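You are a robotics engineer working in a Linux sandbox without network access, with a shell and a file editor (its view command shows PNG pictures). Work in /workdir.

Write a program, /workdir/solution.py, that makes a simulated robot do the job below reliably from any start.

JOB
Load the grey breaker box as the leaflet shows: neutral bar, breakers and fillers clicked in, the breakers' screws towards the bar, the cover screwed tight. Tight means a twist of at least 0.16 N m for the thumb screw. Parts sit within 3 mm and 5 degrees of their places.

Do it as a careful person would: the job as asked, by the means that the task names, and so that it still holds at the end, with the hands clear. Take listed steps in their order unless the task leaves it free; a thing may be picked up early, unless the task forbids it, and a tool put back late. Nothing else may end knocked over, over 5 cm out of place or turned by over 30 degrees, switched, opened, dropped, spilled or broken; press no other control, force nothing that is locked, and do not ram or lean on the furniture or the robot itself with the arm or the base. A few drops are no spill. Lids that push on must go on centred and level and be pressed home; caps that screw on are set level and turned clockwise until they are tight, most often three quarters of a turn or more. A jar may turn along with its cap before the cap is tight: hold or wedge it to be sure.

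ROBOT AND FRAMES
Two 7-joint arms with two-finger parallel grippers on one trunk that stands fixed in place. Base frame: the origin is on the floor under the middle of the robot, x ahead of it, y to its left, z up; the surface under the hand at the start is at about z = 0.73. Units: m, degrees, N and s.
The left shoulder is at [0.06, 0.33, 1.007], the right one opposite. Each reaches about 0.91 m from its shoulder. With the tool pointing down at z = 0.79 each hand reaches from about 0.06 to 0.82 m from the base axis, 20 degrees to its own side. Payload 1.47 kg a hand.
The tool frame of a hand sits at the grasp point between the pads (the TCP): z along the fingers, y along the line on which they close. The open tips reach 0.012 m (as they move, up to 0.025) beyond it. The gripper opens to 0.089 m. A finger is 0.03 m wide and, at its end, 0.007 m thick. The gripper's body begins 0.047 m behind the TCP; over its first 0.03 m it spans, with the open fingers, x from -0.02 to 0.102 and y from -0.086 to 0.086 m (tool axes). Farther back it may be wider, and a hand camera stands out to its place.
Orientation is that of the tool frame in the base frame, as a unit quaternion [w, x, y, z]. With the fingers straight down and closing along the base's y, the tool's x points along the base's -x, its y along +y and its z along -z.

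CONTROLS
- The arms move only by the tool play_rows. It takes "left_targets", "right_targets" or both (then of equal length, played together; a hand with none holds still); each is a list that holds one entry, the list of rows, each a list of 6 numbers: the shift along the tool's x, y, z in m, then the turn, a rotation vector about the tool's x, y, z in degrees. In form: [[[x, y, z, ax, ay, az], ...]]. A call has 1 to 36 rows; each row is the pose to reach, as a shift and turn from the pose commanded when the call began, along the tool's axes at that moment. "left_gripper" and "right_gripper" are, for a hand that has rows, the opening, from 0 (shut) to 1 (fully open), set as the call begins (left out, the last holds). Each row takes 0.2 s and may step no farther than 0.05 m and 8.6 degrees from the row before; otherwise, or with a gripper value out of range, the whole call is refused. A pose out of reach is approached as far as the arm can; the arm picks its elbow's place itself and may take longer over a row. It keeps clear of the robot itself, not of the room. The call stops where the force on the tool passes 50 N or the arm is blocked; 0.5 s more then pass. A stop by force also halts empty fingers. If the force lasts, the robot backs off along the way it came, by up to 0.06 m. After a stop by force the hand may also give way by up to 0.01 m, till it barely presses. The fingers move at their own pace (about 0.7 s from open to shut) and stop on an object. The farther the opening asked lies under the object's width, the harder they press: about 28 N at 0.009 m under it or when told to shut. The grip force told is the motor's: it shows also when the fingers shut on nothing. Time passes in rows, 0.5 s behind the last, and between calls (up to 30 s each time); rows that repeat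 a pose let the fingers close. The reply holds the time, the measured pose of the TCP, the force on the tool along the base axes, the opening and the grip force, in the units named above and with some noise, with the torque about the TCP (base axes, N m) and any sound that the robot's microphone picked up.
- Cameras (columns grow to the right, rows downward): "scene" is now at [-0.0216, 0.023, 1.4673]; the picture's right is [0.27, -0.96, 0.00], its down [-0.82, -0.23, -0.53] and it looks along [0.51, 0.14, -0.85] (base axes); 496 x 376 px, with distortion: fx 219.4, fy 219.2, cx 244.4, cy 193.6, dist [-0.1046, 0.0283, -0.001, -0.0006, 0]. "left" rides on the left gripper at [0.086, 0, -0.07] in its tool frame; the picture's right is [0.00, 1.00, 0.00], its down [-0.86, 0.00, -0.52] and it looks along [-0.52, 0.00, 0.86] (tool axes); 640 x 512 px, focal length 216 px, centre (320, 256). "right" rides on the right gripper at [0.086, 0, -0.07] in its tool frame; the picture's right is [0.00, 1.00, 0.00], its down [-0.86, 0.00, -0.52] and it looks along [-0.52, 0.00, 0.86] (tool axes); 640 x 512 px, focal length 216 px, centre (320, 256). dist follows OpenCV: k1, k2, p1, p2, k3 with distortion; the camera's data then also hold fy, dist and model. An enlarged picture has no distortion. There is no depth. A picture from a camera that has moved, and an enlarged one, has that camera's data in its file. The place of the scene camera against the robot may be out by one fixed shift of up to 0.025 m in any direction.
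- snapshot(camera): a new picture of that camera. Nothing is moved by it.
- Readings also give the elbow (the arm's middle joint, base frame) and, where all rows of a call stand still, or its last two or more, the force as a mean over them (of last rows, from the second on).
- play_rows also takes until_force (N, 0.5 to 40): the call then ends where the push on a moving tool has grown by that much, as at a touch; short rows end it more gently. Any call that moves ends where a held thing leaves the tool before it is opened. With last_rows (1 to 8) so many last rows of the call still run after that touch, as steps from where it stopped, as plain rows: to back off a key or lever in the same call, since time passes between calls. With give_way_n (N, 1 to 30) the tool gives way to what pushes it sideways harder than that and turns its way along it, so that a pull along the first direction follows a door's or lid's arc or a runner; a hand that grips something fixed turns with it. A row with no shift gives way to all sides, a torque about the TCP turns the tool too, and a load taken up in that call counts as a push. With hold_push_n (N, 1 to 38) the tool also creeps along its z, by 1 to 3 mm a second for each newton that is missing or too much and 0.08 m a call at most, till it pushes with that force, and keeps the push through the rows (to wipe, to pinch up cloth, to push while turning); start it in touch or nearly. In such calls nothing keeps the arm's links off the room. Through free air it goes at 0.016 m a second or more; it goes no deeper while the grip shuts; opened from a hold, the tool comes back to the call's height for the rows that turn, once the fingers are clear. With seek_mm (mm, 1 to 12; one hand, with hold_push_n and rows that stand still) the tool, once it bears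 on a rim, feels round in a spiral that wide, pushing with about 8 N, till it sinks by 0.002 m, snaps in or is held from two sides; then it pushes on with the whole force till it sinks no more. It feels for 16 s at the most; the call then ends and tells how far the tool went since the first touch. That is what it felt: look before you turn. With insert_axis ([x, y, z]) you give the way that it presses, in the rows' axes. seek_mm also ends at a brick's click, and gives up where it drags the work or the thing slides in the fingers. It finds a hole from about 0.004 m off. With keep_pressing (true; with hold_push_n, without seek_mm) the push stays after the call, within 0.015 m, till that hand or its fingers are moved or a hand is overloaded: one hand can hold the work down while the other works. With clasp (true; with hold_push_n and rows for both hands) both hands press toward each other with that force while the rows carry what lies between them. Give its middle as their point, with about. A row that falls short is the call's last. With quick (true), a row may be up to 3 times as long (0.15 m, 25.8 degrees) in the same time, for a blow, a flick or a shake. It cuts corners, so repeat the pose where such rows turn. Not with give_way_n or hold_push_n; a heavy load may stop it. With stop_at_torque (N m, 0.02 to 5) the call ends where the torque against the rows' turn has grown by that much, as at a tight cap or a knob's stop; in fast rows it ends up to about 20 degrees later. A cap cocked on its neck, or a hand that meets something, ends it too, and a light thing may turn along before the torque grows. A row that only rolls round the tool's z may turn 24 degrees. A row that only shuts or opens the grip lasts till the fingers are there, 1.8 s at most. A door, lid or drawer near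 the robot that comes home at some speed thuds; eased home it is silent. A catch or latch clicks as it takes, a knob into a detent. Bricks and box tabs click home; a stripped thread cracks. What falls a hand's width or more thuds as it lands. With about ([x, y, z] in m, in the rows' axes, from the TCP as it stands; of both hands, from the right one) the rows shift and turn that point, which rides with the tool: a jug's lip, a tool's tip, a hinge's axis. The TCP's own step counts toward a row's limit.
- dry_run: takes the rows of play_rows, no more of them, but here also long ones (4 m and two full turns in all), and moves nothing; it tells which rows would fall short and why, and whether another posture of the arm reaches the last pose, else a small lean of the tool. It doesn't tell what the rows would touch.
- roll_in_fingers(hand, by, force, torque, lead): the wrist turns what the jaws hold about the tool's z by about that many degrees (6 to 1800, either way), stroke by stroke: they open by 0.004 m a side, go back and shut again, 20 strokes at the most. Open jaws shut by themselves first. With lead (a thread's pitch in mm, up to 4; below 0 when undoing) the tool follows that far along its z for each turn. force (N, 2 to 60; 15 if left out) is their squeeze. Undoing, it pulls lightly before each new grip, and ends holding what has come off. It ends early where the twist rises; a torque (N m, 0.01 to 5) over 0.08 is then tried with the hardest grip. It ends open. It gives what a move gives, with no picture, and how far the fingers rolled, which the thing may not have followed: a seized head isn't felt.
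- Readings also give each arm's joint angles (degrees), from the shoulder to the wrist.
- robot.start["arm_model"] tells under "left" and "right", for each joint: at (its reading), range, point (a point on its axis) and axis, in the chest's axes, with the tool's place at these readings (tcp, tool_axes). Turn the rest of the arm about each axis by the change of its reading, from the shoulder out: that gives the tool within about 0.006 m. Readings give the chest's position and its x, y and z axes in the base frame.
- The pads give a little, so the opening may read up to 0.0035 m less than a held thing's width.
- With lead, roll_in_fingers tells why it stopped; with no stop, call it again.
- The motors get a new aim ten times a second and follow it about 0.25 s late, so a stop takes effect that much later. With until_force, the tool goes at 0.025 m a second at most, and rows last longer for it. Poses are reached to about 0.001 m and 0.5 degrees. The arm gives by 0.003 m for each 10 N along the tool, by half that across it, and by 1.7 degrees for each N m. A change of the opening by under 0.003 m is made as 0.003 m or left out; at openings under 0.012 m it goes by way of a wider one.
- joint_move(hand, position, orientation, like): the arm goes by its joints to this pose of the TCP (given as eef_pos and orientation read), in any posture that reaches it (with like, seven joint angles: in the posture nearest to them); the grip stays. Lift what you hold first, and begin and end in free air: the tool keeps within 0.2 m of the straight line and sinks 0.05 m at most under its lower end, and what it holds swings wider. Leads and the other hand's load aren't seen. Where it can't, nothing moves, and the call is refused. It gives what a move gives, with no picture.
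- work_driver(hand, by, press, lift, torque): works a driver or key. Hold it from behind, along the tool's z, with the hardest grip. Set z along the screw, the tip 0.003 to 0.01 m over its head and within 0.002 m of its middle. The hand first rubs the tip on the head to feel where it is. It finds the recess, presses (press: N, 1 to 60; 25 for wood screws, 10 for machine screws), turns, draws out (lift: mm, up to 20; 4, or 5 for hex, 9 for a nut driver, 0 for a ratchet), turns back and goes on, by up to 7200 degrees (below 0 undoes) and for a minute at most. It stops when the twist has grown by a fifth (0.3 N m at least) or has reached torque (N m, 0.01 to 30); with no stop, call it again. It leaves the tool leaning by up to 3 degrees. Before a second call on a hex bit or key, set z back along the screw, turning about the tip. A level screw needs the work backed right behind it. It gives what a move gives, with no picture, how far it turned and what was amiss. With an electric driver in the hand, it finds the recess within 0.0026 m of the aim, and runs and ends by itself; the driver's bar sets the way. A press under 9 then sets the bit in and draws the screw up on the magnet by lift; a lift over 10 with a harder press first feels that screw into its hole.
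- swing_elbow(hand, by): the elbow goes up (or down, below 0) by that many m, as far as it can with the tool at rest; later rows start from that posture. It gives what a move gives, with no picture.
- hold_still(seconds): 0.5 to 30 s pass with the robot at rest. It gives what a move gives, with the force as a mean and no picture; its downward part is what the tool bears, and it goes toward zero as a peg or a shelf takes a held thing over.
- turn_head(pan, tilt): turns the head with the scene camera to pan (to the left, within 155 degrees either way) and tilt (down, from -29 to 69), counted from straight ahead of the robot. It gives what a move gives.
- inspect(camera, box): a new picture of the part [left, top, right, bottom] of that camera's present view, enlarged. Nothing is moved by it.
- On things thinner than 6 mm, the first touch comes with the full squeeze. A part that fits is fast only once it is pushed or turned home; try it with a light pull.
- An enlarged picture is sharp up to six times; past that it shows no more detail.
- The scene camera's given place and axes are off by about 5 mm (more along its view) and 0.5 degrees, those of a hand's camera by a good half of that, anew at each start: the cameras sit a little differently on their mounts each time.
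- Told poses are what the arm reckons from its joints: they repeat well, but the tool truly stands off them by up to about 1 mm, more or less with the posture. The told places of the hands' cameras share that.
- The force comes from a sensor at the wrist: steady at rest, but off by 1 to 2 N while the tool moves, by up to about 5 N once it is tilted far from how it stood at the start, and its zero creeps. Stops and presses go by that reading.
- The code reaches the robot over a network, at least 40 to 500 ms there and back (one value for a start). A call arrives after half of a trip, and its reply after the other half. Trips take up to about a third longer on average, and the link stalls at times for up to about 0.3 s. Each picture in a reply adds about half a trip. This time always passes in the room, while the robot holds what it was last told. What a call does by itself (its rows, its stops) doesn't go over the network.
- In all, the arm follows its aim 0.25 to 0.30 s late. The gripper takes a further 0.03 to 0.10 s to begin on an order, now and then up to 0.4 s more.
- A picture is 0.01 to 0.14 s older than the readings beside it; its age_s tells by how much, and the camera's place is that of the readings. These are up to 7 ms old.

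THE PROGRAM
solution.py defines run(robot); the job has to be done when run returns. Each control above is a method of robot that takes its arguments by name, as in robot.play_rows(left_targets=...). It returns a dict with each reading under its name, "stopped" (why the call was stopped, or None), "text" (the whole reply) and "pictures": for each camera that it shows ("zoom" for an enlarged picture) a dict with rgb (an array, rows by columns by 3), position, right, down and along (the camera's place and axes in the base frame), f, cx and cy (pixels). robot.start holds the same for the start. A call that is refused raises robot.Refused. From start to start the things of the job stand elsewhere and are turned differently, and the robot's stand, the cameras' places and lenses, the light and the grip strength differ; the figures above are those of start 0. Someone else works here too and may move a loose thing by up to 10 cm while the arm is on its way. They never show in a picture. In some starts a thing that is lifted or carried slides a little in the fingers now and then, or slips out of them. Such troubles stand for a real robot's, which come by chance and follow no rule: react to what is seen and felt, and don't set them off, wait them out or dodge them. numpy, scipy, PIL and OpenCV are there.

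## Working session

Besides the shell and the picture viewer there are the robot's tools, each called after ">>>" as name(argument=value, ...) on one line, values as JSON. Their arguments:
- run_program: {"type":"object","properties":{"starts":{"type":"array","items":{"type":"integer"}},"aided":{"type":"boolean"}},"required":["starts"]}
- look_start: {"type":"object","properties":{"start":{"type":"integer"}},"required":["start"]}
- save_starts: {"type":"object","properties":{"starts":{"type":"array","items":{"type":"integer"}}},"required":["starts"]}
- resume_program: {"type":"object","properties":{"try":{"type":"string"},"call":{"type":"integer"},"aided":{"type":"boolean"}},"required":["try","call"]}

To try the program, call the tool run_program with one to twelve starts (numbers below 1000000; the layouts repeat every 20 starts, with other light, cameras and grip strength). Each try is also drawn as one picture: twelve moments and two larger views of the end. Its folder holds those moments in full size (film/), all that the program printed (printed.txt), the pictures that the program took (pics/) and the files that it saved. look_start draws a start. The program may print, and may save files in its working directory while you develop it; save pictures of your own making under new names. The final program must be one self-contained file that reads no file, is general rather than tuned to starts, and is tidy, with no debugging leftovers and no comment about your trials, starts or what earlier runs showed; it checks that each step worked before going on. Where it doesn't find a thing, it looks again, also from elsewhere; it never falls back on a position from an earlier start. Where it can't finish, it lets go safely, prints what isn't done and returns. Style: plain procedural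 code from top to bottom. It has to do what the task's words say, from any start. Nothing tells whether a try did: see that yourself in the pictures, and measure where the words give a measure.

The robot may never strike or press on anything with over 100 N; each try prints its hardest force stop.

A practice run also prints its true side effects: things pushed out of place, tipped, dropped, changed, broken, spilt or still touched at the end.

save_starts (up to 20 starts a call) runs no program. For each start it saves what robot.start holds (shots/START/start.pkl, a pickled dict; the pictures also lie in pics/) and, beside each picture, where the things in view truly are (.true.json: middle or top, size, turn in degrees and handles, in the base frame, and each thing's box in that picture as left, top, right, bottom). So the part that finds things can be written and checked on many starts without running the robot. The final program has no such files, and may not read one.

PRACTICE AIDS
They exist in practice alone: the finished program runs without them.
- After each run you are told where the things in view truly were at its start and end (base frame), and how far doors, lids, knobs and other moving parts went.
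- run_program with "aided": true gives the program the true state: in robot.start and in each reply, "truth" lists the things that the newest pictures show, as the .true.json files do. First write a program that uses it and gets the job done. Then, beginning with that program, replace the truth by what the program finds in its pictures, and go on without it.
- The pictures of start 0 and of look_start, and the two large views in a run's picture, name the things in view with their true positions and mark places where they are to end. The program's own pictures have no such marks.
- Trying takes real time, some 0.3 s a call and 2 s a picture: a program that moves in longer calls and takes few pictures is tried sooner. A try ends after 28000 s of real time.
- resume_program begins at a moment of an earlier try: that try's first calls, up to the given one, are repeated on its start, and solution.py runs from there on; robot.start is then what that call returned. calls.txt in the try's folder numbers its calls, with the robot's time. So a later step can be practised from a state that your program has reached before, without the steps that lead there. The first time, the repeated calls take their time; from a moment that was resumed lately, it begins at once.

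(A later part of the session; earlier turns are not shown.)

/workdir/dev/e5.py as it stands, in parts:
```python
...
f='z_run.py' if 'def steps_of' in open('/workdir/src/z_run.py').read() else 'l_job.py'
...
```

```bash
cd /workdir && cat src/h_world.py src/i_grasps.py src/e_motion.py
```

```text
# ---------------------------------------------------------------- what is known about the things

def new_thing(kind):
    """state is "loose", "lost", "seated" (in or on the housing) or the hand that holds it."""
    return {"kind": kind, "pose": None, "state": "lost", "studied": kind != "bar"}


def pose_of(world, thing):
    if thing["state"] in HANDS:
        return tool(world, thing["state"]) @ inverse(thing["grip"])
    return world["housing"]["pose"] @ thing["seat"] if thing["state"] == "seated" else thing["pose"]


def middle_of(world, thing):
    return carry(pose_of(world, thing), SHAPES[thing["kind"]]["middle"])


def ground_under(thing):
    """The place under a loose thing's middle, at the height of its lowest point."""
    form, pose = SHAPES[thing["kind"]], thing["pose"]
    return shift(*carry(pose, form["middle"])[:2], carry(pose, form["corners"])[:, 2].min())


def in_state(world, *states):
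    return [thing for thing in world["things"] if thing["state"] in states]


def shapes_of(world, things, *without):
    return [(SHAPES[thing["kind"]], pose_of(world, thing)) for thing in things
            if thing["state"] != "lost" and not any(thing is other for other in without)]


def scene_of(world, *without):
    """The board and all things whose place is known, as (shape, pose) pairs."""
    return [(SHAPES["board"], world["board"])] + shapes_of(world, world["things"], *without)


def fittings_of(world, thing):
    return [(SHAPES[part["kind"]], part["seat"]) for part in in_state(world, "seated") if thing is world["housing"]]


def small_loose(world):
    return [thing for thing in in_state(world, "loose") if thing["kind"] in MAIN_CLASS]


def fixtures(world, *without):
    """What the hands must keep clear of, but for the small loose things."""
    large = [thing for thing in in_state(world, "loose") if thing["kind"] not in MAIN_CLASS]
    return ([(GROUND, world["board"]), (SHAPES["board"], world["board"]), (LEAFLET, world["leaflet"])]
            + shapes_of(world, large + in_state(world, "seated"), *without))


def hole_seats(hole):
    """A screw that stands in this hole of the cover, on its thread."""
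    return [placed(COVER_SEAT, *hole, COVER_TOP - 3.8) @ turn("z", yaw) for yaw in range(0, 360, 30)]


def hole_goals(world, hole):
    return [world["housing"]["pose"] @ seat for seat in hole_seats(hole)]


def in_hole(thing):
    """Whether a loose thing is a screw that stands in a hole of the cover."""
    return thing["kind"] == "screw" and thing["pose"][2, 2] > 0.9 and thing["pose"][2, 3] > BOARD_Z + 0.04


def screw_at(world, place):
    """The loose screw that stands at this place, if any."""
    return next((thing for thing in in_state(world, "loose")
                 if thing["kind"] == "screw" and apart(thing["pose"], place)[0] < 0.008), None)


def screw_standing(world, hole):
    return screw_at(world, hole_goals(world, hole)[0])


# ---------------------------------------------------------------- ways of holding the things

OPEN_BY = 0.012
PINCH, CARRY, SEAT, TURN = range(4)
AXES = {"x": np.array([1.0, 0, 0]), "y": np.array([0, 1.0, 0]), "z": np.array([0, 0, 1.0])}


def family(closing, between, approaches, depth, laterals, tilts, cost=0.0, use=CARRY):
    """Grasps that close along an axis between two faces (mm), with the fingertips at depth along the approach.

    laterals are places along the third axis, tilts are turns about the closing axis.
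    use tells what they are good for: to carry the thing, also to seat it, or also to screw it in.
    """
    found = []
    for name in approaches.split():
        approach = AXES[name[1]] * (1 if name[0] == "+" else -1)
        across = np.abs(np.cross(approach, AXES[closing]))
        width = (between[1] - between[0]) * MM
        for lateral, tilt, side in itertools.product(laterals, np.radians(tilts), (1, -1)):
            tip = AXES[closing] * np.mean(between) + across * lateral + approach * (depth - 15 * abs(np.sin(tilt)))
            y, z = side * AXES[closing], approach * np.cos(tilt) + across * np.sin(tilt)
            pose = frame(np.c_[np.cross(y, z), y, z], tip * MM - z * tip_depth(width))
            found.append((pose, width, cost + abs(tilt), use))
    return found


def breaker_grasps(half):
    depth = half - 3 if half < 20 else 6
    return (family("y", span(22), "-z", -48.5, (-6, 6), (0,), use=SEAT)
            + family("y", span(22), "-z", -48.5, (-6, 6), (-20, 20))
            + family("y", span(37.5), "+x -x", depth, (15, 24), (-30, -15, 0, 15, 30))
            + family("y", span(22), "+x -x", depth, (63,), (0, -20), 1.5)
            + family("z", (0, 63.2), "+x -x", depth, (-17,), (0, 20), 1.0)
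            + family("z", (0, 45), "+x -x", depth, (40,), (0, -20), 2.0)
            + family("x", span(half), "-z", -38, (-10, 10), (-20, 0, 20), 0.5)
            + family("x", span(half), "+y -y", -15, (16, 28), (0, 25), 0.5))


@functools.cache
def grasps(name):
    """The tool's poses in the thing's frame, the widths, the costs and what they are good for."""
    if name in BREAKERS:
        found = breaker_grasps(25.1 if name == "green" else 12.4)
    elif name == "bar":
        found = (family("y", span(5), "-z", -5, (-12, 0, 12), (0,), use=SEAT)
                 + family("z", (0, 17), "+y -y", 3.5, (-36, -20, 20, 36), (-30, -15, 0, 15, 30))
                 + family("y", span(5), "+z", 14, (-36, 36), (-30, 0, 30), 0.5)
                 + family("y", span(5), "-z", -4, (-36, 36), (-30, 0, 30), 0.5))
    elif name == "filler":
        found = (family("y", span(13.9), "-z", -19.5, (0,), (0,), use=SEAT)
                 + family("y", span(13.9), "-z", -19.5, (0,), (-25, 25))
                 + family("x", span(7), "-z", -13, (0,), (-25, 0, 25), 0.5)
                 + family("y", span(26.9), "+x -x", 7, (-1, 6), (-20, 0, 20), 1.0)
                 + family("y", span(26.9), "+z", 12, (0,), (-30, 0, 30), 1.0)
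                 + family("x", span(12.2), "+y -y", -10, (-1,), (0, 30), 1.0))
    elif name == "screw":
        head = "y", span(11.45)
        found = (family(*head, "-z", -14.5, (0,), (0,), use=TURN) + family(*head, "-z", -8, (0,), (-27, 27), 4.0, SEAT)
                 + family(*head, "+x -x", 9.4, (18.7,), (-20, 0))
                 + family(*head, "+z", 23, (7,), (30,)) + family(*head, "+z", 23, (-7,), (-30,)))
        found = [(turn("z", yaw) @ pose, *rest) for pose, *rest in found for yaw in range(0, 180, 30)]
    elif name == "housing":
        found = [grasp for wall in ((-85, -81.5), (81.5, 85))
                 for grasp in family("y", wall, "-z", -44, (0,), (-20, 0, 20))]
    elif name == "cover":
        found = family("y", (SLOT_Y + 23, 89), "-z", -1.2, (0,), (0,))
    else:
        found = family("y", span(25), "-z", -11, (-149, 149), range(-40, 41, 10))
    return tuple(np.array(column) for column in zip(*found))


def pinches(thing):
    """Rough grasps from all sides on a thing as it lies. It may turn as the fingers close."""
    form, pose, found = SHAPES[thing["kind"]], thing["pose"], []
    bulk = carry(pose, np.average(form["box middles"], 0, form["box halves"].prod(1)))
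    for yaw in range(0, 360, 15):
        start = inverse(pose) @ shift(*bulk) @ turn("z", yaw)
        spread = carry(inverse(start), form["corners"])[:, 1]
        width = np.ptp(spread)
        for tilt, aside, depth in itertools.product(range(-40, 41, 10), (-9, 0, 9), (3, 6, 9)):
            tip = placed(start @ turn("y", tilt) @ DOWN, aside, 0, depth)
            found.append((tip @ shift(0, spread.min() + width / 2, -tip_depth(width)), width,
                          300 * width + abs(aside) / 6 - depth / 3 if width < 0.08 else np.inf, PINCH))
    return tuple(np.array(column) for column in zip(*found))


def row_of(table, index):
    return tuple(column[index] for column in table)


def opened(width):
    return min(width + OPEN_BY, FULL_WIDTH)


def gripper_gaps(poses, widths, scene, limit=0.012):
    """The clearance of the gripper at each pose, at the opening given for it."""
    sizes, gaps = np.round(np.asarray(widths) / MM).astype(int), np.zeros(len(poses))
    for size in np.unique(sizes):
        gaps[sizes == size] = clearance(gripper_shape(int(size)), poses[sizes == size], scene, limit)
    return gaps


def crowding(gaps, least, ample=0.010):
    return np.where(gaps < least, np.inf, 3 * np.clip((ample - gaps) / (ample - least), 0, 1) ** 2)


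def strain(world, hand, poses):
    """What it costs to have the tool at these poses; infinite where it cannot go."""
    stretch, roll = wrist_state(hand, poses)
    cost = 15 * np.maximum(stretch - 0.56, 0) + np.maximum(np.abs(roll) - 100, 0) / 35
    for barred in world["barred"][hand]:
        near = np.linalg.norm(poses[..., :3, 3] - barred[:3, 3], axis=-1) < 0.04
        alike = (poses[..., :3, :3] * barred[:3, :3]).sum((-1, -2)) > 2.93
        cost = np.where(near & alike, np.inf, cost)
    return np.where((stretch > 0.645) | (np.abs(roll) > 168), np.inf, cost)


def backed_off(poses):
    """Where the tool waits and looks before it goes in for a grasp."""
    return poses @ shift(z=-0.105)


def working_costs(world, hand, poses, widths, fixed, loose, extra=()):
    """The costs of closing or opening the fingers at these poses, with the ways in and out."""
    cost = np.where(poses[:, 2, 2] > -0.72, np.inf, 2 * (1 + poses[:, 2, 2]))
    cost += np.max([strain(world, hand, place) for place in (poses, backed_off(poses), shift(z=0.085) @ poses,
                                                             *(poses @ step for step in extra))], 0)
    wide = np.minimum(widths + OPEN_BY, FULL_WIDTH)
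    checks = [(poses, widths), (poses, wide), *((poses @ step, wide) for step in extra)]
    checks += [(poses @ shift(z=-back), wide) for back in (0.02, 0.05)]
    checks += [(shift(z=up) @ poses, wide) for up in (0.02, 0.05)]
    gaps = np.full(len(poses), 0.012)
    for places, openings in checks:
        live = np.isfinite(cost) & (gaps >= 0.003)
        gaps[live] = np.min([gaps[live], gripper_gaps(places[live], openings[live], fixed) + 0.0022,
                             gripper_gaps(places[live], openings[live], loose)], 0)
    return cost + crowding(gaps, 0.003)


def meeting_poses(world, hand, own, others):
    """Poses of a thing in the air at which both hands lean in alike, one with its own grasp, one with the others."""
    middle, between = unit(own[:3, 2] + others[:, :3, 2]), unit(own[:3, 2] - others[:, :3, 2])
    wanted = np.c_[(0.0, 0.0, -1.0), (0.0, -SIDE[hand], 0.0), (-SIDE[hand], 0.0, 0.0)]
    axes = wanted @ np.stack([middle, between, np.cross(middle, between)], 1)
    poses = np.tile(np.eye(4), (len(others), 1, 1))
    poses[:, :3, :3] = axes
    poses[:, :3, 3] = world["meeting"] - np.einsum("nij,nj->ni", axes, (own[:3, 3] + others[:, :3, 3]) / 2)
    return poses


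def meeting_costs(world, hand, own, width, table):
    """The costs of a handover between a hand with its own grasp and the other hand with each grasp."""
    others, widths, costs, _ = table
    cosines = others[:, :3, 2] @ own[:3, 2]
    poses = meeting_poses(world, hand, own, others)
    cost = np.where(np.abs(cosines) > 0.72, np.inf, 2.0 + costs + np.abs(cosines))
    cost += strain(world, hand, poses @ own) + strain(world, OTHER[hand], poses @ others)
    live = np.isfinite(cost)
    gaps = gripper_gaps(others[live], np.minimum(widths[live] + OPEN_BY, FULL_WIDTH),
                        [(gripper_shape(round(opened(width) / MM)), own)], 0.016)
    cost[live] += crowding(gaps, 0.005, 0.016)
    return cost


def pinched(thing):
    return thing["state"] in HANDS and thing["use"] == PINCH


def table_for(thing):
    """The thing's grasps; if it is held, the grip as it is comes last."""
    table = grasps(thing["kind"])
    if thing["state"] not in HANDS:
        return table
    last = thing["grip"], thing["width"], 0.0, thing["use"]
    return tuple(np.concatenate([column, [entry]]) for column, entry in zip(table, last))


def cheapest(costs, count):
    return [index for index in np.argsort(costs)[:count] if np.isfinite(costs[index])]


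def twists(poses, *angles):
    """The tool's steps that turn a screw clockwise about its axis, for each of its grasps."""
    return [inverse(poses) @ turn("z", -angle) @ poses for angle in angles]


def plan(world, thing, goals, use, ignored=()):
    """The cheapest way to bring a thing to one of the goals, by up to two handovers.

    Gives the cost, the (hand, grasp) pairs in their order and the goal.
    """
    if not goals:
        return np.inf, [], None
    table = poses, widths, costs, uses = table_for(thing)
    fixed, loose = fixtures(world, thing), shapes_of(world, small_loose(world), thing, *ignored)
    usable, screw = np.flatnonzero(np.maximum(uses, CARRY) >= use), thing["kind"] == "screw"
    strokes = twists(np.tile(poses[usable], (len(goals), 1, 1)), 50, -50) if screw and use > CARRY else []
    begin, end, chosen = {}, {}, {}
    for hand in HANDS:
        begin[hand], end[hand] = np.full((2, len(poses)), np.inf)
        if thing["state"] == hand:
            begin[hand][-1] = 0.0
        elif thing["state"] == "loose":
            undoing = twists(poses, -60) if in_hole(thing) and use < TURN else []
            begin[hand] = costs + working_costs(world, hand, thing["pose"] @ poses, widths, fixed, loose, undoing)
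        there = (np.array(goals)[:, None] @ poses[usable]).reshape(-1, 4, 4)
        each = working_costs(world, hand, there, np.tile(widths[usable], len(goals)), fixed, loose, strokes)
        each = each.reshape(len(goals), -1) + 0.02 * np.arange(len(goals))[:, None]
        chosen[hand] = np.zeros(len(poses), int)
        end[hand][usable], chosen[hand][usable] = each.min(0), each.argmin(0)
    options = [(begin[hand][k] + end[hand][k], [(hand, k)]) for hand in HANDS
               for k in cheapest(begin[hand] + end[hand], 1)]
    passable = (thing["kind"] in MAIN_CLASS and not screw and not pinched(thing)
                and not (options and thing["state"] in HANDS))
    for hand in HANDS if passable else ():
        firsts, lasts = cheapest(begin[hand], 16), cheapest(end[hand], 6)
        rows = {k: meeting_costs(world, hand, poses[k], widths[k], table) for k in firsts + lasts if firsts}
        for first in firsts:
            so_far = begin[hand][first] + rows[first]
            options += [((so_far + end[OTHER[hand]])[k], [(hand, first), (OTHER[hand], k)])
                        for k in cheapest(so_far + end[OTHER[hand]], 1)]
            options += [((so_far + rows[last])[k] + end[hand][last], [(hand, first), (OTHER[hand], k), (hand, last)])
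                        for last in lasts for k in cheapest(so_far + rows[last], 1)]
    if not options:
        return np.inf, [], None
    cost, steps = min(options, key=lambda option: option[0])
    return cost, [(hand, row_of(table, k)) for hand, k in steps], goals[chosen[steps[-1][0]][steps[-1][1]]]


def plan_pinch(world, thing):
    """The hand and the grasp with which a loose thing is best pinched, if there is any."""
    table = poses, widths, costs, _ = pinches(thing)
    fixed, loose = fixtures(world, thing), shapes_of(world, small_loose(world), thing)
    totals = [costs + working_costs(world, hand, thing["pose"] @ poses, widths, fixed, loose) for hand in HANDS]
    return [(HANDS[k // len(costs)], row_of(table, k % len(costs))) for k in cheapest(np.concatenate(totals), 1)]


def free_places(world, thing, lies, reserved=(), count=5):
    """Poses in which the thing can be set down, in one of the given lies; the handiest first."""
    form, board = SHAPES[thing["kind"]], world["board"]
    spots = [(x, y, 0.0) for x in np.arange(-0.12, 0.64, 0.015) for y in np.arange(-0.20, 0.05, 0.015)]
    if thing["kind"] in MAIN_CLASS:
        spots += [(x, y, -0.012) for x in (-0.26, 0.77) for y in np.arange(-0.19, 0.05, 0.03)]
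    spots = carry(board, spots)
    poses = np.array([[shift(*spot) @ lie for lie in lies] for spot in spots])
    scene = fixtures(world, thing)[1:] + shapes_of(world, small_loose(world), thing) + list(reserved)
    gaps = clearance(form, poses, scene, 0.035).reshape(poses.shape[:2])
    hovers = np.array([shift(*spot) @ shift(z=0.06) @ DOWN for spot in spots])
    stretch = np.max([wrist_state(hand, hovers)[0] for hand in HANDS], 0)
    cost = 100 * (0.035 - gaps.mean(1)) + 12 * np.maximum(stretch - 0.5, 0)
    cost[gaps.max(1) < 0.010] = np.inf
    places = []
    for _ in range(count):
        for best in cheapest(cost, 1):
            places += list(poses[best][gaps[best] >= max(0.010, gaps[best].max() - 0.012)])
            cost[np.linalg.norm(spots - spots[best], axis=1) < 0.05] = np.inf
    return places


# ---------------------------------------------------------------- moving the arms

SHOULDERS = {"left": np.array([0.06, 0.33, 1.007]), "right": np.array([0.06, -0.33, 1.007])}
FULL_WIDTH = 0.0888


def act(world, control, **arguments):
    reply = getattr(world["robot"], control)(**arguments)
    world["readings"].update(reply)
    heard = reply["text"].partition("heard:")[2].partition("\n")[0]
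    world["snaps"] += heard.count("snap")
    world["pops"] += heard.count("pop")
    return reply


def reading(world, hand, name):
    return np.array(world["readings"][f"{hand}_{name}"])


def tool(world, hand):
    axes = Rotation.from_quat(reading(world, hand, "orientation"), scalar_first=True).as_matrix()
    return frame(axes, reading(world, hand, "eef_pos"))


def wrist_state(hand, poses):
    """About how far the arm is stretched (m) and how its last joint stands (degrees) at these poses."""
    axis = poses[..., :3, 2]
    out = poses[..., :3, 3] - 0.247 * axis - SHOULDERS[hand]
    across = unit(out - (out * axis).sum(-1, keepdims=True) * axis)
    roll = np.arctan2((across * poses[..., :3, 1]).sum(-1), (across * poses[..., :3, 0]).sum(-1))
    return np.linalg.norm(out - 0.076 * across, axis=-1), (SIDE[hand] * np.degrees(roll) + 185) % 360 - 180


def leaning(direction):
    """The least turn that takes the downward direction to this one."""
    axis = np.cross((0.0, 0.0, -1.0), direction)
    return Rotation.from_rotvec(unit(axis) * np.arctan2(np.linalg.norm(axis), -direction[2])).as_matrix()


def way(start, goal, roll=0.0, step=0.045):
    """Poses along the straight line; the tool rolls the way round that comes nearest to roll."""
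    swings = [leaning(pose[:3, 2]) for pose in (start, goal)]
    first, last = (heading(swing.T @ pose[:3, :3] @ DOWN[:3, :3]) for swing, pose in zip(swings, (start, goal)))
    roll += (last - first - roll + 180) % 360 - 180
    swing = rotation_vector(swings[0].T @ swings[1])
    count = int(np.ceil(max(np.linalg.norm(goal[:3, 3] - start[:3, 3]) / step,
                            np.hypot(1.3 * np.degrees(np.linalg.norm(swing)), roll) / 7.5, 1)))
    return [frame(swings[0] @ Rotation.from_rotvec(share * swing).as_matrix(),
                  start[:3, 3] + share * (goal[:3, 3] - start[:3, 3])) @ turn("z", first + share * roll) @ DOWN
            for share in np.arange(1, count + 1) / count]


def roll_to(world, hand, goal):
    """About how far the tool must roll to reach the goal within the range of its last joint."""
    return SIDE[hand] * (wrist_state(hand, goal)[1] - reading(world, hand, "joint angles")[6])


def rows_for(start, poses):
    steps = inverse(start) @ np.array(poses)
    return [np.hstack([steps[:, :3, 3], np.degrees(rotation_vector(steps[:, :3, :3]))]).round(5).tolist()]


def follow(world, ways, rest=2, **options):
    """Plays the poses given for one hand or both, with some rows of rest. Gives the last reply."""
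    length = max(len(poses) for poses in ways.values()) + rest
    ways = {hand: poses + poses[-1:] * (length - len(poses)) for hand, poses in ways.items()}
    for part in np.array_split(np.arange(length), (length + 21) // 22):
        rows = {f"{hand}_targets": rows_for(tool(world, hand), poses[part[0]:part[-1] + 1])
                for hand, poses in ways.items()}
        reply = act(world, "play_rows", **rows, **options)
        if reply["stopped"]:
            break
    return reply


def move(world, goals, step=0.045, **options):
    """Moves one hand or both straight to their goals."""
    return follow(world, {hand: way(tool(world, hand), goal, roll_to(world, hand, goal), step)
                          for hand, goal in goals.items()}, **options)


def set_fingers(world, widths):
    orders = {f"{hand}_gripper": float(np.clip(width / FULL_WIDTH, 0, 1)) for hand, width in widths.items()}
    return act(world, "play_rows", **{f"{hand}_targets": [[[0.0] * 6] * 3] for hand in widths}, **orders)
```

```bash
cd /workdir && cat src/f_looking.py | head -120; grep -n "GROUND\|LEAFLET" src/*.py | head; ls shots | head -50; ls runs/035_start88/film runs/035_start88/pics | head -80; cat dev/res.py dev/b.sh dev/debug.py dev/sab.sh dev/build.py
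```

```text
# ---------------------------------------------------------------- taking pictures

CAMERA = frame([[0.0, -0.856, -0.517], [1.0, 0.0, 0.0], [0.0, -0.517, 0.856]], (0.086, 0.0, -0.070))


def hand_shapes(world):
    return [(gripper_shape(round(reading(world, hand, "grip_width") / MM)), tool(world, hand)) for hand in HANDS]


def look(world, hand, target=None, radius=0.0):
    """A picture from the hand's camera; with a target, enlarged to the ball of that radius about it."""
    if target is None:
        picture = act(world, "snapshot", camera=hand)["pictures"][hand]
    else:
        lens = {"camera": tool(world, hand) @ CAMERA @ world["mounts"][hand], "f": world["focus"][hand],
                "centre": np.array([320.0, 256.0])}
        spot, depth = pixels(lens, np.asarray(target))
        half = np.clip(1.3 * radius * lens["f"] * (1 + ((spot - lens["centre"]) ** 2).sum() / lens["f"] ** 2) ** 0.7
                       / max(depth, 0.02), 55, 315) * np.array([1.0, 0.8])
        corner = np.clip(spot - half, 0, 2 * (lens["centre"] - half))
        box = [int(edge) for edge in np.r_[corner, corner + 2 * half]]
        picture = act(world, "inspect", camera=hand, box=box)["pictures"]["zoom"]
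    axes = Rotation.from_matrix(np.c_[picture["right"], picture["down"], picture["along"]]).as_matrix()
    told = frame(axes, picture["position"])
    return {"rgb": np.asarray(picture["rgb"]), "hand": hand, "told": told, "camera": told @ world["mounts"][hand],
            "f": picture["f"], "centre": np.array([picture["cx"], picture["cy"]]) - 0.5, "blurred": {},
            "hands": hand_shapes(world)}


def hovering(x, y, z, yaw, tip=0.0):
    """The tool pointing down at a point, its camera toward the robot at yaw 0; tip lifts the camera's gaze."""
    return shift(x, y, z) @ turn("z", yaw) @ turn("y", tip) @ DOWN


def first_stops():
    return [(hovering(0.52, left, 0.99, 270, 10), hovering(0.52, right, 0.99, 90, 10))
            for left, right in ((0.16, -0.34), (0.34, -0.17), (0.54, 0.0))]


def board_stops(board):
    """Stops that show the near half of the board from two more sides."""
    def over(along, back, z, yaw, tip):
        x, y, _ = carry(board, (along, back, 0.0))
        return hovering(min(x, 0.56), y, z, yaw, tip)
    pairs = (-0.08, 0.36), (0.10, 0.54), (0.28, 0.72)
    return ([(over(left, -0.17, 0.95, 180, 12), over(right, -0.17, 0.95, 180, 12)) for left, right in pairs]
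            + [(over(left, -0.10, 0.95, 90, 8), over(right, -0.10, 0.95, 270, 8))
               for left, right in ((0.20, 0.70), (0.02, 0.52), (-0.16, 0.34))])
src/b_shapes.py:168:GROUND = plain_shape(BOARD, ((-330, 845), (-268, 330), (-60, -12)))
src/b_shapes.py:169:LEAFLET = plain_shape(((-170, 620), (0, 60), (0, 380)))
src/g_finding.py:70:VOXELS_AT_LEAFLET = 15
src/g_finding.py:229:        heat[:, :VOXELS_OFF_TABLE] = heat[:, -VOXELS_AT_LEAFLET:] = 0
src/h_world.py:51:    return ([(GROUND, world["board"]), (SHAPES["board"], world["board"]), (LEAFLET, world["leaflet"])]
0
1
10
11
12
13
14
15
16
17
18
19
2
3
4
5
6
7
8
9
runs/035_start88/film:
00_0s.png
01_51s.png
02_101s.png
03_151s.png
04_217s.png
05_321s.png
06_403s.png
07_570s.png
08_802s.png
09_1058s.png
10_1176s.png
11_1376s.png

runs/035_start88/pics:
000_left.json
000_left.png
000_right.json
000_right.png
000_scene.json
000_scene.png
004_left.json
004_left.png
005_right.json
005_right.png
007_left.json
007_left.png
008_right.json
008_right.png
011_left.json
011_left.png
012_right.json
012_right.png
015_left.json
015_left.png
016_right.json
016_right.png
018_left.json
018_left.png
019_right.json
019_right.png
022_left.json
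022_left.png
023_right.json
023_right.png
026_left.json
026_left.png
027_right.json
027_right.png
029_left.json
029_left.png
030_right.json
030_right.png
033_left.json
033_left.png
034_right.json
034_right.png
043_zoom.json
043_zoom.png
049_zoom.json
049_zoom.png
054_left.json
054_left.png
055_zoom.json
055_zoom.png
071_zoom.json
071_zoom.png
072_zoom.json
072_zoom.png
086_right.json
086_right.png
087_zoom.json
087_zoom.png
105_left.json
105_left.png
106_zoom.json
106_zoom.png
128_left.json
128_left.png
141_left.json
# res.py RUN [mark [extra.py]]: lists the marks, or builds a solution that goes on from one
import sys,pickle,base64,subprocess
V,marks,final=pickle.load(open(f'/workdir/runs/{sys.argv[1]}/log.pkl','rb'))
if len(sys.argv)<3:
    print([(i,m[0],m[1]) for i,m in enumerate(marks)]); sys.exit()
if sys.argv[2][0]=='c':
    call=int(sys.argv[2][1:]); v=next(v for v in V if v['call']>call); name,st='view %d'%v['id'],v['state']
else: name,call,st=marks[int(sys.argv[2])]
for t in st['things']: t.setdefault('studied',True)
st['readings']={k:v for k,v in st['readings'].items()}
open('/tmp/state.py','w').write('''
import base64
_ST = pickle.loads(base64.b64decode(%r))
def _restore(w):
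    w.update({k: v for k, v in _ST.items() if k not in ('readings', 'free')}); w['free holes'] = _ST['free']
    w['readings'] = dict(_ST['readings']); w['housing'], w['cover'] = w['things'][:2]
_nw = new_world
def new_world(robot):
    class S:
        Refused = robot.Refused; start = dict(_ST['readings'], pictures={h: {'f': _ST['focus'][h]} for h in HANDS})
        def __getattr__(self, n): return getattr(robot, n)
    w = _nw(S()); _restore(w); w['readings'].update({k: v for k, v in robot.start.items() if k != 'pictures'}); w['searched'] = False; _W['n'] = %d
    return w
def survey(world): pass
_steps_of = steps_of
def steps_of(world):
    s = _steps_of(world); n = len(in_state(world, 'seated'))
    return s[n + 1:] if n else s
''' % (base64.b64encode(pickle.dumps(st)),call))
subprocess.run(['sh','/workdir/dev/b.sh','/tmp/state.py']+sys.argv[3:]); print(name,'call',call)
cd /workdir && python dev/build.py src/z_run.py dev/debug.py "$@"


# ======== dev only
import sys, pickle, time, traceback, io, warnings
warnings.filterwarnings('ignore', message='Gimbal')
_L = open('debug.txt', 'w'); _V = []; _W = {}
def _log(*a):
    r = _W['w']['readings'] if _W else {}
    print('%6.1f' % r.get('clock', 0), *a, file=_L, flush=True)
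def _p(T): return '%s %s' % (np.round(T[:3, 3] * 1000, 1).tolist(), Rotation.from_matrix(T[:3, :3]).as_euler('xyz', degrees=True).round(1).tolist())
_NAME = {id(v): k for k, v in SHAPES.items()}
def _state(w):
    return dict(things=[dict(t) for t in w['things']], readings={k: v for k, v in w['readings'].items() if k not in ('pictures', 'truth')},
                **{k: w.get(k) for k in ('board', 'leaflet', 'meeting', 'mounts', 'focus', 'searched', 'snaps', 'pops')}, barred={h: list(b) for h, b in w['barred'].items()}, free=list(w['free holes']))
_new_world = new_world
def new_world(robot):
    _W['w'] = w = _new_world(robot); _W['n'] = 0; _W['depth'] = 0; _W['t0'] = time.time()
    dry = robot.dry_run
    class R:
        Refused = robot.Refused; start = robot.start
        def __getattr__(self, name):
            def call(**k):
                _W['n'] += 1; r = getattr(robot, name)(**k)
                if name == 'dry_run' and 'every row is in' not in r['text']: _log('    dry', r['text'][:230])
                return r
            return call
    w['robot'] = R()
    return w
_act = act
def act(world, control, **k):
    r = _act(world, control, **k)
    if control in ('snapshot', 'inspect', 'dry_run') and 'heard' not in r['text']: return r
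    hs = [h for h in HANDS if h + '_targets' in k or k.get('hand') == h]
    heard = r['text'][r['text'].find('heard'):][:40].split('\n')[0] if 'heard' in r['text'] else ''
    _log('      #%d' % _W['n'], control[:4], *['%s %s F%s w%.1f q%s' % (h[0], np.round(reading(world, h, 'eef_pos') * 1000, 1).tolist(), r[h + '_contact_force'], r[h + '_grip_width'] * 1000, np.round(r[h + '_joint angles']).astype(int).tolist()) for h in hs],
         r.get('fingers rolled', ''), heard, ('STOP ' + r['stopped'][:90]) if r['stopped'] else '')
    return r
_look = look
def look(world, hand, *a):
    v = _look(world, hand, *a); v['id'] = len(_V)
    _V.append(dict(v, rgb=cv2.imencode('.jpg', v['rgb'], [cv2.IMWRITE_JPEG_QUALITY, 95])[1], blurred={}, hands=[(float(f['box middles'][0, 1] * 2000 - 7), p) for f, p in v['hands']], state=_state(world), call=_W['n']))
    return v
_fit = fit
def fit(form, pose, views, scene, prior, *a, **k):
    P, q = _fit(form, pose, views, scene, prior, *a, **k)
    if len(views) <= 2 and sys._getframe(1).f_code.co_name == 'refit' and (not a or q < 0.45 and a[0] == (3, 1.5)) and not (abs(prior[3:, 3:].trace() - 26271) < 50 and not a): _log('    fit', _NAME.get(id(form)), [v['id'] for v in views], '%.2f' % q, (step_between(pose, P, form['middle']) * [1e3, 1e3, 1e3, 57.3, 57.3, 57.3]).round(1).tolist(), 'quick' if a else '')
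    return P, q
_rwr = right_way_round
def right_way_round(kind, pose, views, scene, margin):
    P = _rwr(kind, pose, views, scene, margin)
    if kind in BREAKERS + ('bar',) and len(views) <= 2: _log('    way', kind, [round(float(telltale(kind, pose, v, scene)), 2) for v in views], '' if P is pose else 'FLIPPED')
    return P
_plan = plan
def plan(world, thing, goals, seating, ignored=()):
    r = _plan(world, thing, goals, seating, ignored); _log('   plan', thing['kind'], thing['state'], '%.1f' % r[0], [(h[0], round(k[1] * 1000), int(k[3])) for h, k in r[1]], len(ignored) or ''); return r
def _wrap(name):
    f = globals()[name]
    def g(world, *a, **k):
        _log(name.upper(), *[x['kind'] + ' ' + _p(pose_of(world, x)) if isinstance(x, dict) and 'kind' in x and x['state'] != 'lost' else x for x in a if isinstance(x, (str, int, dict, np.integer)) or isinstance(x, tuple) and len(x) == 2])
        if name in ('click_in', 'put_cover_on', 'screw_in', 'pull_housing'): _W.setdefault('marks', []).append((name, _W['n'], _state(world)))
        try: return f(world, *a, **k)
        except Mishap as m:
            if not hasattr(m, 'seen'): m.seen = 1; _log('!!!!', m)
            raise
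    globals()[name] = g
for _n in 'survey search study take hand_over make_way set_down hold_over lower_into press_home click_in pull_housing put_cover_on screw_in'.split(): _wrap(_n)
_run = run
def run(robot):
    try: _run(robot)
    except Exception: print(traceback.format_exc()[-1200:])
    finally:
        w = _W['w']; print('calls', _W['n'], 'views', len(_V), 'clock', w['readings']['clock'], 'real', round(time.time() - _W['t0']), 'seated', len(in_state(w, 'seated')))
        pickle.dump((_V, _W.get('marks'), _state(w)), open('log.pkl', 'wb'))

_check_grip = check_grip
def check_grip(world, thing, views):
    a = pose_of(world, thing); _check_grip(world, thing, views); d = apart(a, pose_of(world, thing), SHAPES[thing['kind']]['middle'])
    _log('    grip', [v['id'] for v in views], '%.2f' % fit(SHAPES[thing['kind']], pose_of(world, thing), views, scene_of(world, thing), stiffness([.1]*3, [.1]*3), (1.5, 1.5))[1])
    if d[0] > 0.0025 or d[1] > 2.5: _log('    GRIP CHANGED', (step_between(a, pose_of(world, thing), SHAPES[thing['kind']]['middle']) * [1e3, 1e3, 1e3, 57.3, 57.3, 57.3]).round(1).tolist())
# sab.sh RUN mark kinds seed range
sed "s/KINDS_/$3/; s/SEED_/$4/; s/RANGE_/$5/" /workdir/dev/x10.py > /tmp/x10.py; cd /workdir; python dev/res.py $1 $2 /tmp/x10.py
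import sys,glob
parts=sorted(glob.glob('/workdir/src/[a-y]_*.py'))+(sys.argv[1:] or ['/workdir/src/z_run.py'])
open('/workdir/solution.py','w').write(''.join(open(p).read() for p in parts))
import py_compile; py_compile.compile('/workdir/solution.py',cfile='/tmp/s.pyc',doraise=True)
print(sum(1 for _ in open('/workdir/solution.py')),'lines')
```

View /workdir/runs/035_start88/film.png

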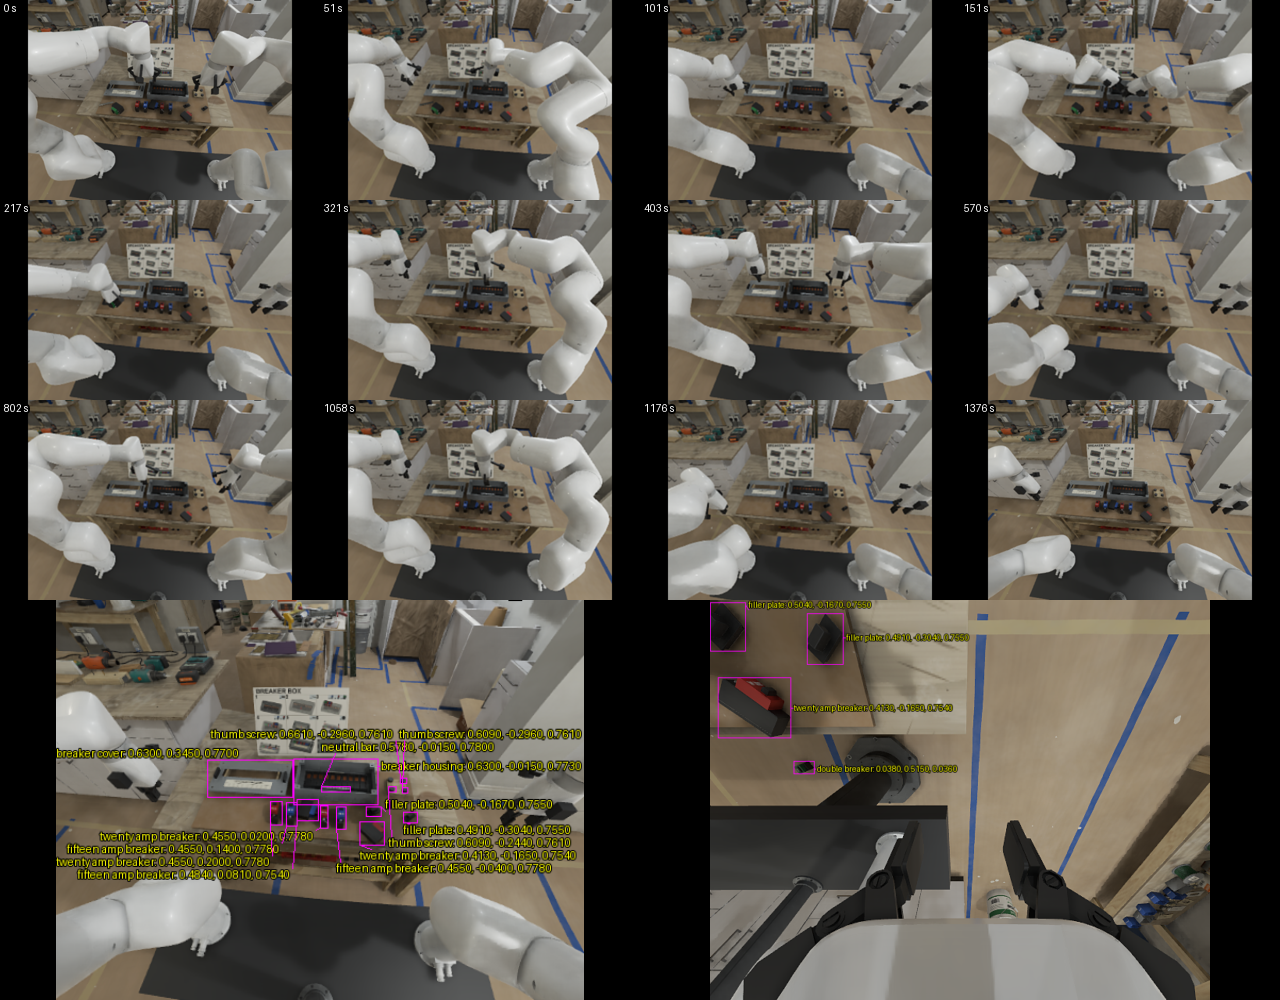

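```bash
cd /workdir && for f in 086_right 105_left 106_zoom 128_left 141_left; do echo $f; python -c "
import json;d=json.load(open('runs/035_start88/pics/$f.json'));print({k:d[k] for k in ('position','along') if k in d})"; done; sed -n 1,135p runs/035_start88/calls.txt | sed -n '40,135p' | awk '{printf "%s:%s:%s ", $1,$2,$4} END{print ""}'
python - <<'E'
from PIL import Image
ims=[Image.open(f'/workdir/runs/035_start88/pics/{n}.png').convert('RGB').resize((640,512)) for n in ('105_left','106_zoom','128_left','141_left')]
m=Image.new('RGB',(1280,1024))
for i,im in enumerate(ims): m.paste(im,(640*(i%2),512*(i//2)))
m.save('/tmp/m88.png')
E
```

```text
086_right
{'position': [0.578, 0.0573, 0.957], 'along': [-0.0001, -0.5142, -0.8578]}
105_left
{'position': [0.367, 0.2592, 0.9557], 'along': [0.2521, 0.4475, -0.8581]}
106_zoom
{'position': [0.367, 0.2592, 0.9557], 'along': [0.2521, 0.4475, -0.8581]}
128_left
{'position': [0.2011, 0.4718, 0.9988], 'along': [0.5137, 0.0013, -0.858]}
141_left
{'position': [0.4527, 0.4711, 0.9996], 'along': [-0.5135, -0.0035, -0.8581]}
40:104.6:play_rows 41:105.1:dry_run 42:109.2:play_rows 43:109.6:snapshot 44:110.2:inspect 45:111.7:play_rows 46:117.5:play_rows 47:119.0:play_rows 48:120.8:play_rows 49:123.8:play_rows 50:125.7:play_rows 51:128.1:play_rows 52:128.5:dry_run 53:133.3:play_rows 54:133.7:dry_run 55:137.3:play_rows 56:138.7:hold_still 57:139.1:inspect 58:139.6:inspect 59:142.1:play_rows 60:147.8:play_rows 61:149.4:play_rows 62:151.2:play_rows 63:152.9:play_rows 64:155.1:play_rows 65:155.6:dry_run 66:159.2:play_rows 67:159.6:dry_run 68:163.8:play_rows 69:164.2:snapshot 70:164.8:inspect 71:167.3:play_rows 72:171.4:play_rows 73:173.1:play_rows 74:176.3:play_rows 75:177.8:play_rows 76:179.4:play_rows 77:181.0:play_rows 78:183.2:play_rows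 79:185.2:play_rows 80:186.6:dry_run 81:190.7:play_rows 82:192.6:play_rows 83:193.1:dry_run 84:197.8:play_rows 85:198.2:snapshot 86:198.8:inspect 87:200.2:play_rows 88:205.9:play_rows 89:207.5:play_rows 90:209.4:play_rows 91:212.4:play_rows 92:214.5:play_rows 93:216.6:play_rows 94:217.1:dry_run 95:217.5:dry_run 96:218.0:dry_run 97:218.4:dry_run 98:218.8:dry_run 99:222.4:play_rows 100:222.8:dry_run 101:225.0:play_rows 102:225.4:dry_run 103:229.1:play_rows 104:232.8:play_rows 105:233.2:snapshot 106:234.0:dry_run 107:234.3:dry_run 108:234.7:dry_run 109:235.2:dry_run 110:235.6:dry_run 111:236.0:dry_run 112:236.4:dry_run 113:236.8:dry_run 114:237.2:dry_run 115:241.0:play_rows 116:244.7:play_rows 117:245.0:snapshot 118:245.6:dry_run 119:248.8:play_rows 120:249.3:snapshot 121:250.1:dry_run 122:253.4:play_rows 123:253.8:snapshot 124:254.4:dry_run 125:259.1:play_rows 126:263.1:play_rows 127:263.5:snapshot 128:264.1:snapshot 129:266.8:play_rows 130:267.3:snapshot 131:267.8:snapshot 132:270.4:play_rows 133:270.8:snapshot 134:271.4:snapshot 135:275.6:play_rows 
```

View /tmp/m88.png

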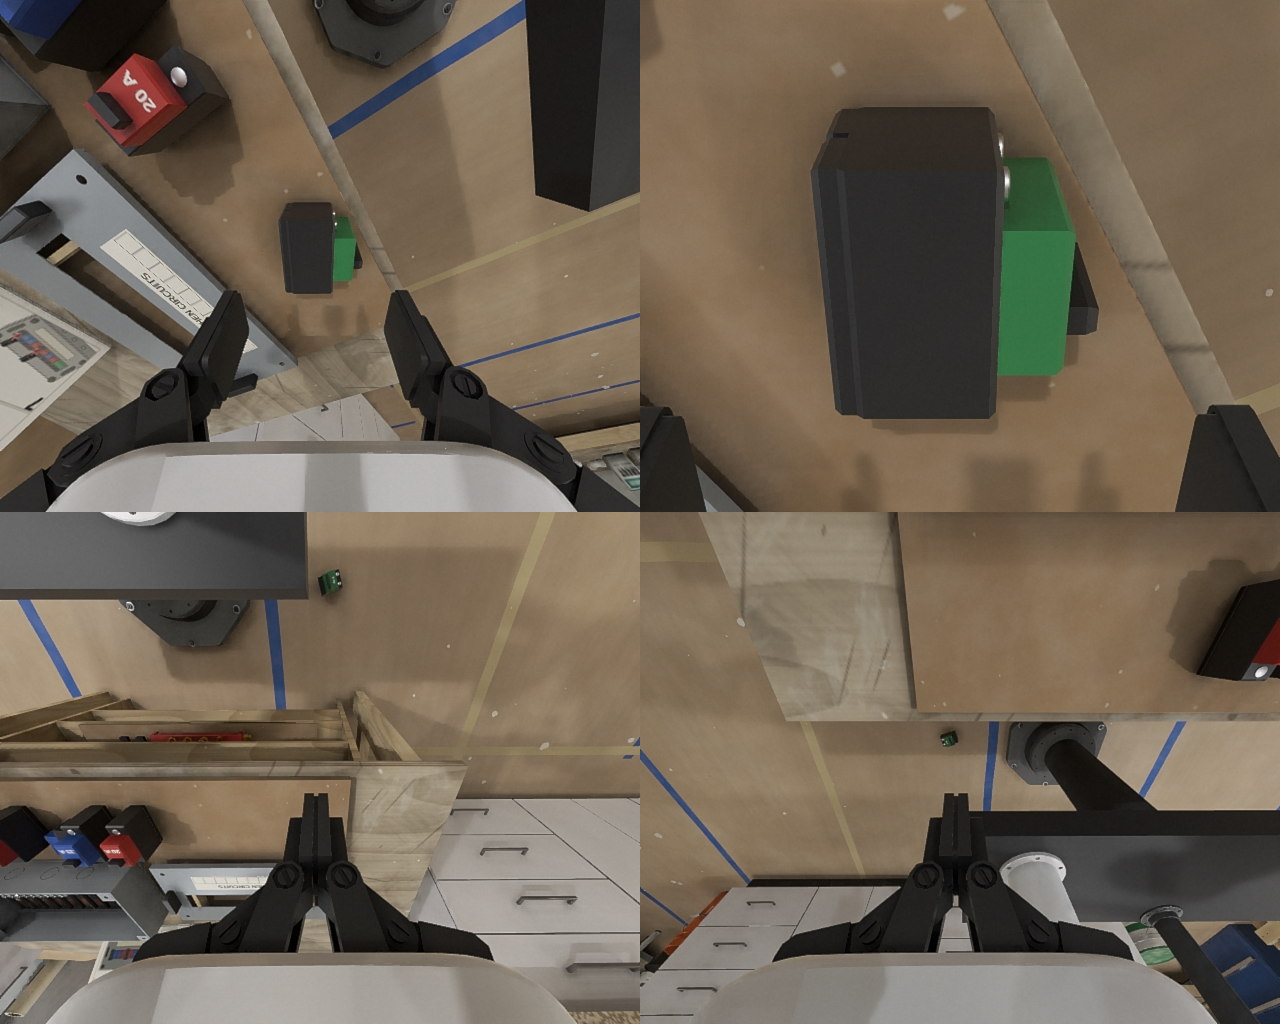

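```bash
cd /workdir && ls runs | tr '\n' ' '; echo; for d in runs/0[23]*; do s=$(grep -h "Stopped\|slipped" $d/printed.txt 2>/dev/null | cut -c1-110 | sort | uniq -c | tr '\n' ';'); [ -n "$s" ] && echo "$d $s"; done; echo; grep -h "dry " runs/030_*/debug.txt | cut -c1-200 | sed 's/^ *[0-9.]* *//' | sed 's/[0-9.]\+/N/g' | sort | uniq -c | sort -rn | head -20
```

```text
002_start5 003_start0 004_start0 005_start0 006_start15 007_start15 008_start0 008_start1 008_start2 008_start3 008_start4 008_start5 008_start6 008_start7 008_start8 008_start9 009_start15 010_start15 011_start15 012_start15 013_start22 013_start25 013_start30 013_start31 013_start32 013_start34 013_start39 014_start23 014_start35 015_start23 015_start35 016_start23 017_start40 017_start41 017_start42 017_start43 017_start44 017_start45 017_start46 017_start47 017_start48 017_start49 018_start44 019_start44 020_start44 021_start50 021_start51 021_start52 021_start53 021_start54 021_start55 021_start56 021_start57 021_start58 021_start59 022_start56 023_start56 024_start56 025_start56 026_start56 027_start60 027_start61 027_start62 027_start63 027_start64 027_start65 027_start66 027_start67 027_start68 027_start69 028_start64 029_start66 030_start70 030_start71 030_start72 030_start73 030_start74 030_start75 030_start76 030_start77 030_start78 030_start79 031_start73 032_start76 033_start76 034_start75 035_start80 035_start81 035_start82 035_start83 035_start84 035_start85 035_start86 035_start87 035_start88 035_start89 
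runs/021_start54       1 Stopped: the things round about have been moved. Not done: blue breaker in slot 8, blue breaker in slot 9, cov;
runs/021_start55       1 Stopped: the screw does not go into its seat. Not done: thumb screw 2, thumb screw 3, thumb screw 4, filler in;      1 Trying again: the screw has slipped out of the right hand;
runs/021_start56       1 Stopped: the screw does not go into its seat. Not done: thumb screw 1, thumb screw 2, thumb screw 3, thumb scr;      1 Trying again: the screw has slipped out of the right hand;
runs/021_start58       1 Stopped: no way is found to bring the bar to its place. Not done: neutral bar, green breaker in slot 1, red br;
runs/021_start59       1 Stopped: the things round about have been moved. Not done: thumb screw 3, thumb screw 4, filler in slot 6, fil;      1 Trying again: the blue has slipped out of the right hand;
runs/023_start56       1 Stopped: the right hand missed the screw. Not done: thumb screw 1, thumb screw 2, thumb screw 3, thumb screw 4;
runs/027_start62       1 Trying again: the blue has slipped out of the right hand;
runs/027_start64       1 Stopped: it found no way there; nothing moved. Not done: blue breaker in slot 9, cover, thumb screw 1, thumb s;
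runs/027_start65       1 Stopped: no way is found to bring the screw to its place. Not done: thumb screw 4, filler in slot 6, filler in;      1 Trying again: the blue has slipped out of the right hand;
runs/027_start66       1 Stopped: no way is found to bring the screw to its place. Not done: thumb screw 2, thumb screw 3, thumb screw ;      1 Trying again: the screw has slipped out of the right hand;
runs/029_start66       1 Stopped: no screw is to be seen. Not done: thumb screw 4, filler in slot 6, filler in slot 10.;      1 Trying again: the screw has slipped out of the right hand;
runs/030_start70       1 Trying again: the green has slipped out of the right hand;
runs/030_start73       1 Stopped: no way is found to bring the screw to its place. Not done: thumb screw 4, filler in slot 6, filler in;      1 Trying again: the green has slipped out of the right hand;      1 Trying again: the screw has slipped out of the right hand;
runs/030_start76       1 Trying again: the blue has slipped out of the left hand;
runs/032_start76       1 Stopped: the left hand finds no way to its goal. Not done: thumb screw 1, thumb screw 2, thumb screw 3, thumb ;      1 Trying again: the screw has slipped out of the right hand;
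runs/033_start76       1 Stopped: no way is found to bring the screw to its place. Not done: thumb screw 1, thumb screw 2, thumb screw ;      4 Trying again: the screw has slipped out of the right hand;
runs/034_start75       1 Trying again: the filler has slipped out of the left hand;      1 Trying again: the filler has slipped out of the right hand;      3 Trying again: the screw has slipped out of the right hand;
runs/035_start82       1 Trying again: the blue has slipped out of the right hand;
runs/035_start84       1 Trying again: the blue has slipped out of the left hand;
runs/035_start88       1 Stopped: no green is to be seen. Not done: green breaker in slot 1, red breaker in slot 3, blue breaker in slo;      1 Trying again: the green has slipped out of the left hand;

     38 dry right hand would fall short: row N, N, N (row N: joint N at its end (N is at the shoulder); short by N m and N degrees; another posture of the arm reaches the last pose)
     36 dry right hand would fall short: row N, N, N, N (row N: joint N at its end (N is at the shoulder); short by N m and N degrees; another posture of the arm reaches the last pose)
     17 dry right hand would fall short: row N, N, N, N, N, N, N, N (row N: joint N, N at its end (N is at the shoulder); short by N m and N degrees; another posture of the arm rea
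     15 dry right hand would fall short: row N, N, N, N, N (row N: joint N at its end (N is at the shoulder); short by N m and N degrees; another posture of the arm reaches the last p
     14 dry left hand would fall short: row N, N, N (row N: joint N at its end (N is at the shoulder); short by N m and N degrees; another posture of the arm reaches the last pose)
      9 dry left hand would fall short: row N, N, N, N (row N: joint N at its end (N is at the shoulder); short by N m and N degrees; another posture of the arm reaches the last pose)
      8 dry left hand would fall short: row N, N, N (row N: joint N, N at its end (N is at the shoulder); short by N m and N degrees; another posture of the arm reaches the last pose)
      7 dry left hand would fall short: row N (row N: joint N, N at its end (N is at the shoulder); short by N m and N degrees; another posture of the arm reaches the last pose)
      6 dry right hand would fall short: row N, N, N, N, N (row N: joint N at its end (N is at the shoulder); short by N m and N degrees; another posture of the arm reaches the last po
      6 dry left hand would fall short: row N, N, N, N (row N: joint N, N at its end (N is at the shoulder); short by N m and N degrees; another posture of the arm reaches the last pose
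      4 dry right hand would fall short: row N, N, N, N, N, N, N, N, N (row N: joint N, N at its end (N is at the shoulder); short by N m and N degrees; another posture of the arm
      3 dry right hand would fall short: row N, N, N, N, N, N, N, N (row N: joint N at its end (N is at the shoulder); short by N m and N degrees; another posture of the arm reaches
      3 dry right hand would fall short: row N, N (row N: joint N at its end (N is at the shoulder); short by N m and N degrees; another posture of the arm reaches the last pose)
      3 dry right hand would fall short: row N (row N: joint N at its end (N is at the shoulder); short by N m and N degrees; another posture of the arm reaches the last pose)
      3 dry left hand would fall short: row N, N, N (row N: the arm would meet the robot's body; short by N m and N degrees; another posture of the arm reaches the last pose)
      3 dry left hand would fall short: row N, N (row N: joint N, N at its end (N is at the shoulder); short by N m and N degrees; another posture of the arm reaches the last pose)
      2 dry right hand would fall short: row N, N, N, N, N, N, N, N, N (row N: the arm would meet the robot's body; short by N m and N degrees; another posture of the arm reaches 
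      2 dry right hand would fall short: row N, N, N, N, N, N, N (row N: joint N at its end (N is at the shoulder); short by N m and N degrees; another posture of the arm reaches the
      2 dry right hand would fall short: row N, N, N, N, N, N (row N: joint N at its end (N is at the shoulder); short by N m and N degrees; another posture of the arm reaches the la
      2 dry right hand would fall short: row N, N, N, N, N (row N: joint N, N at its end (N is at the shoulder); short by N m and N degrees; another posture of the arm reaches the las
```

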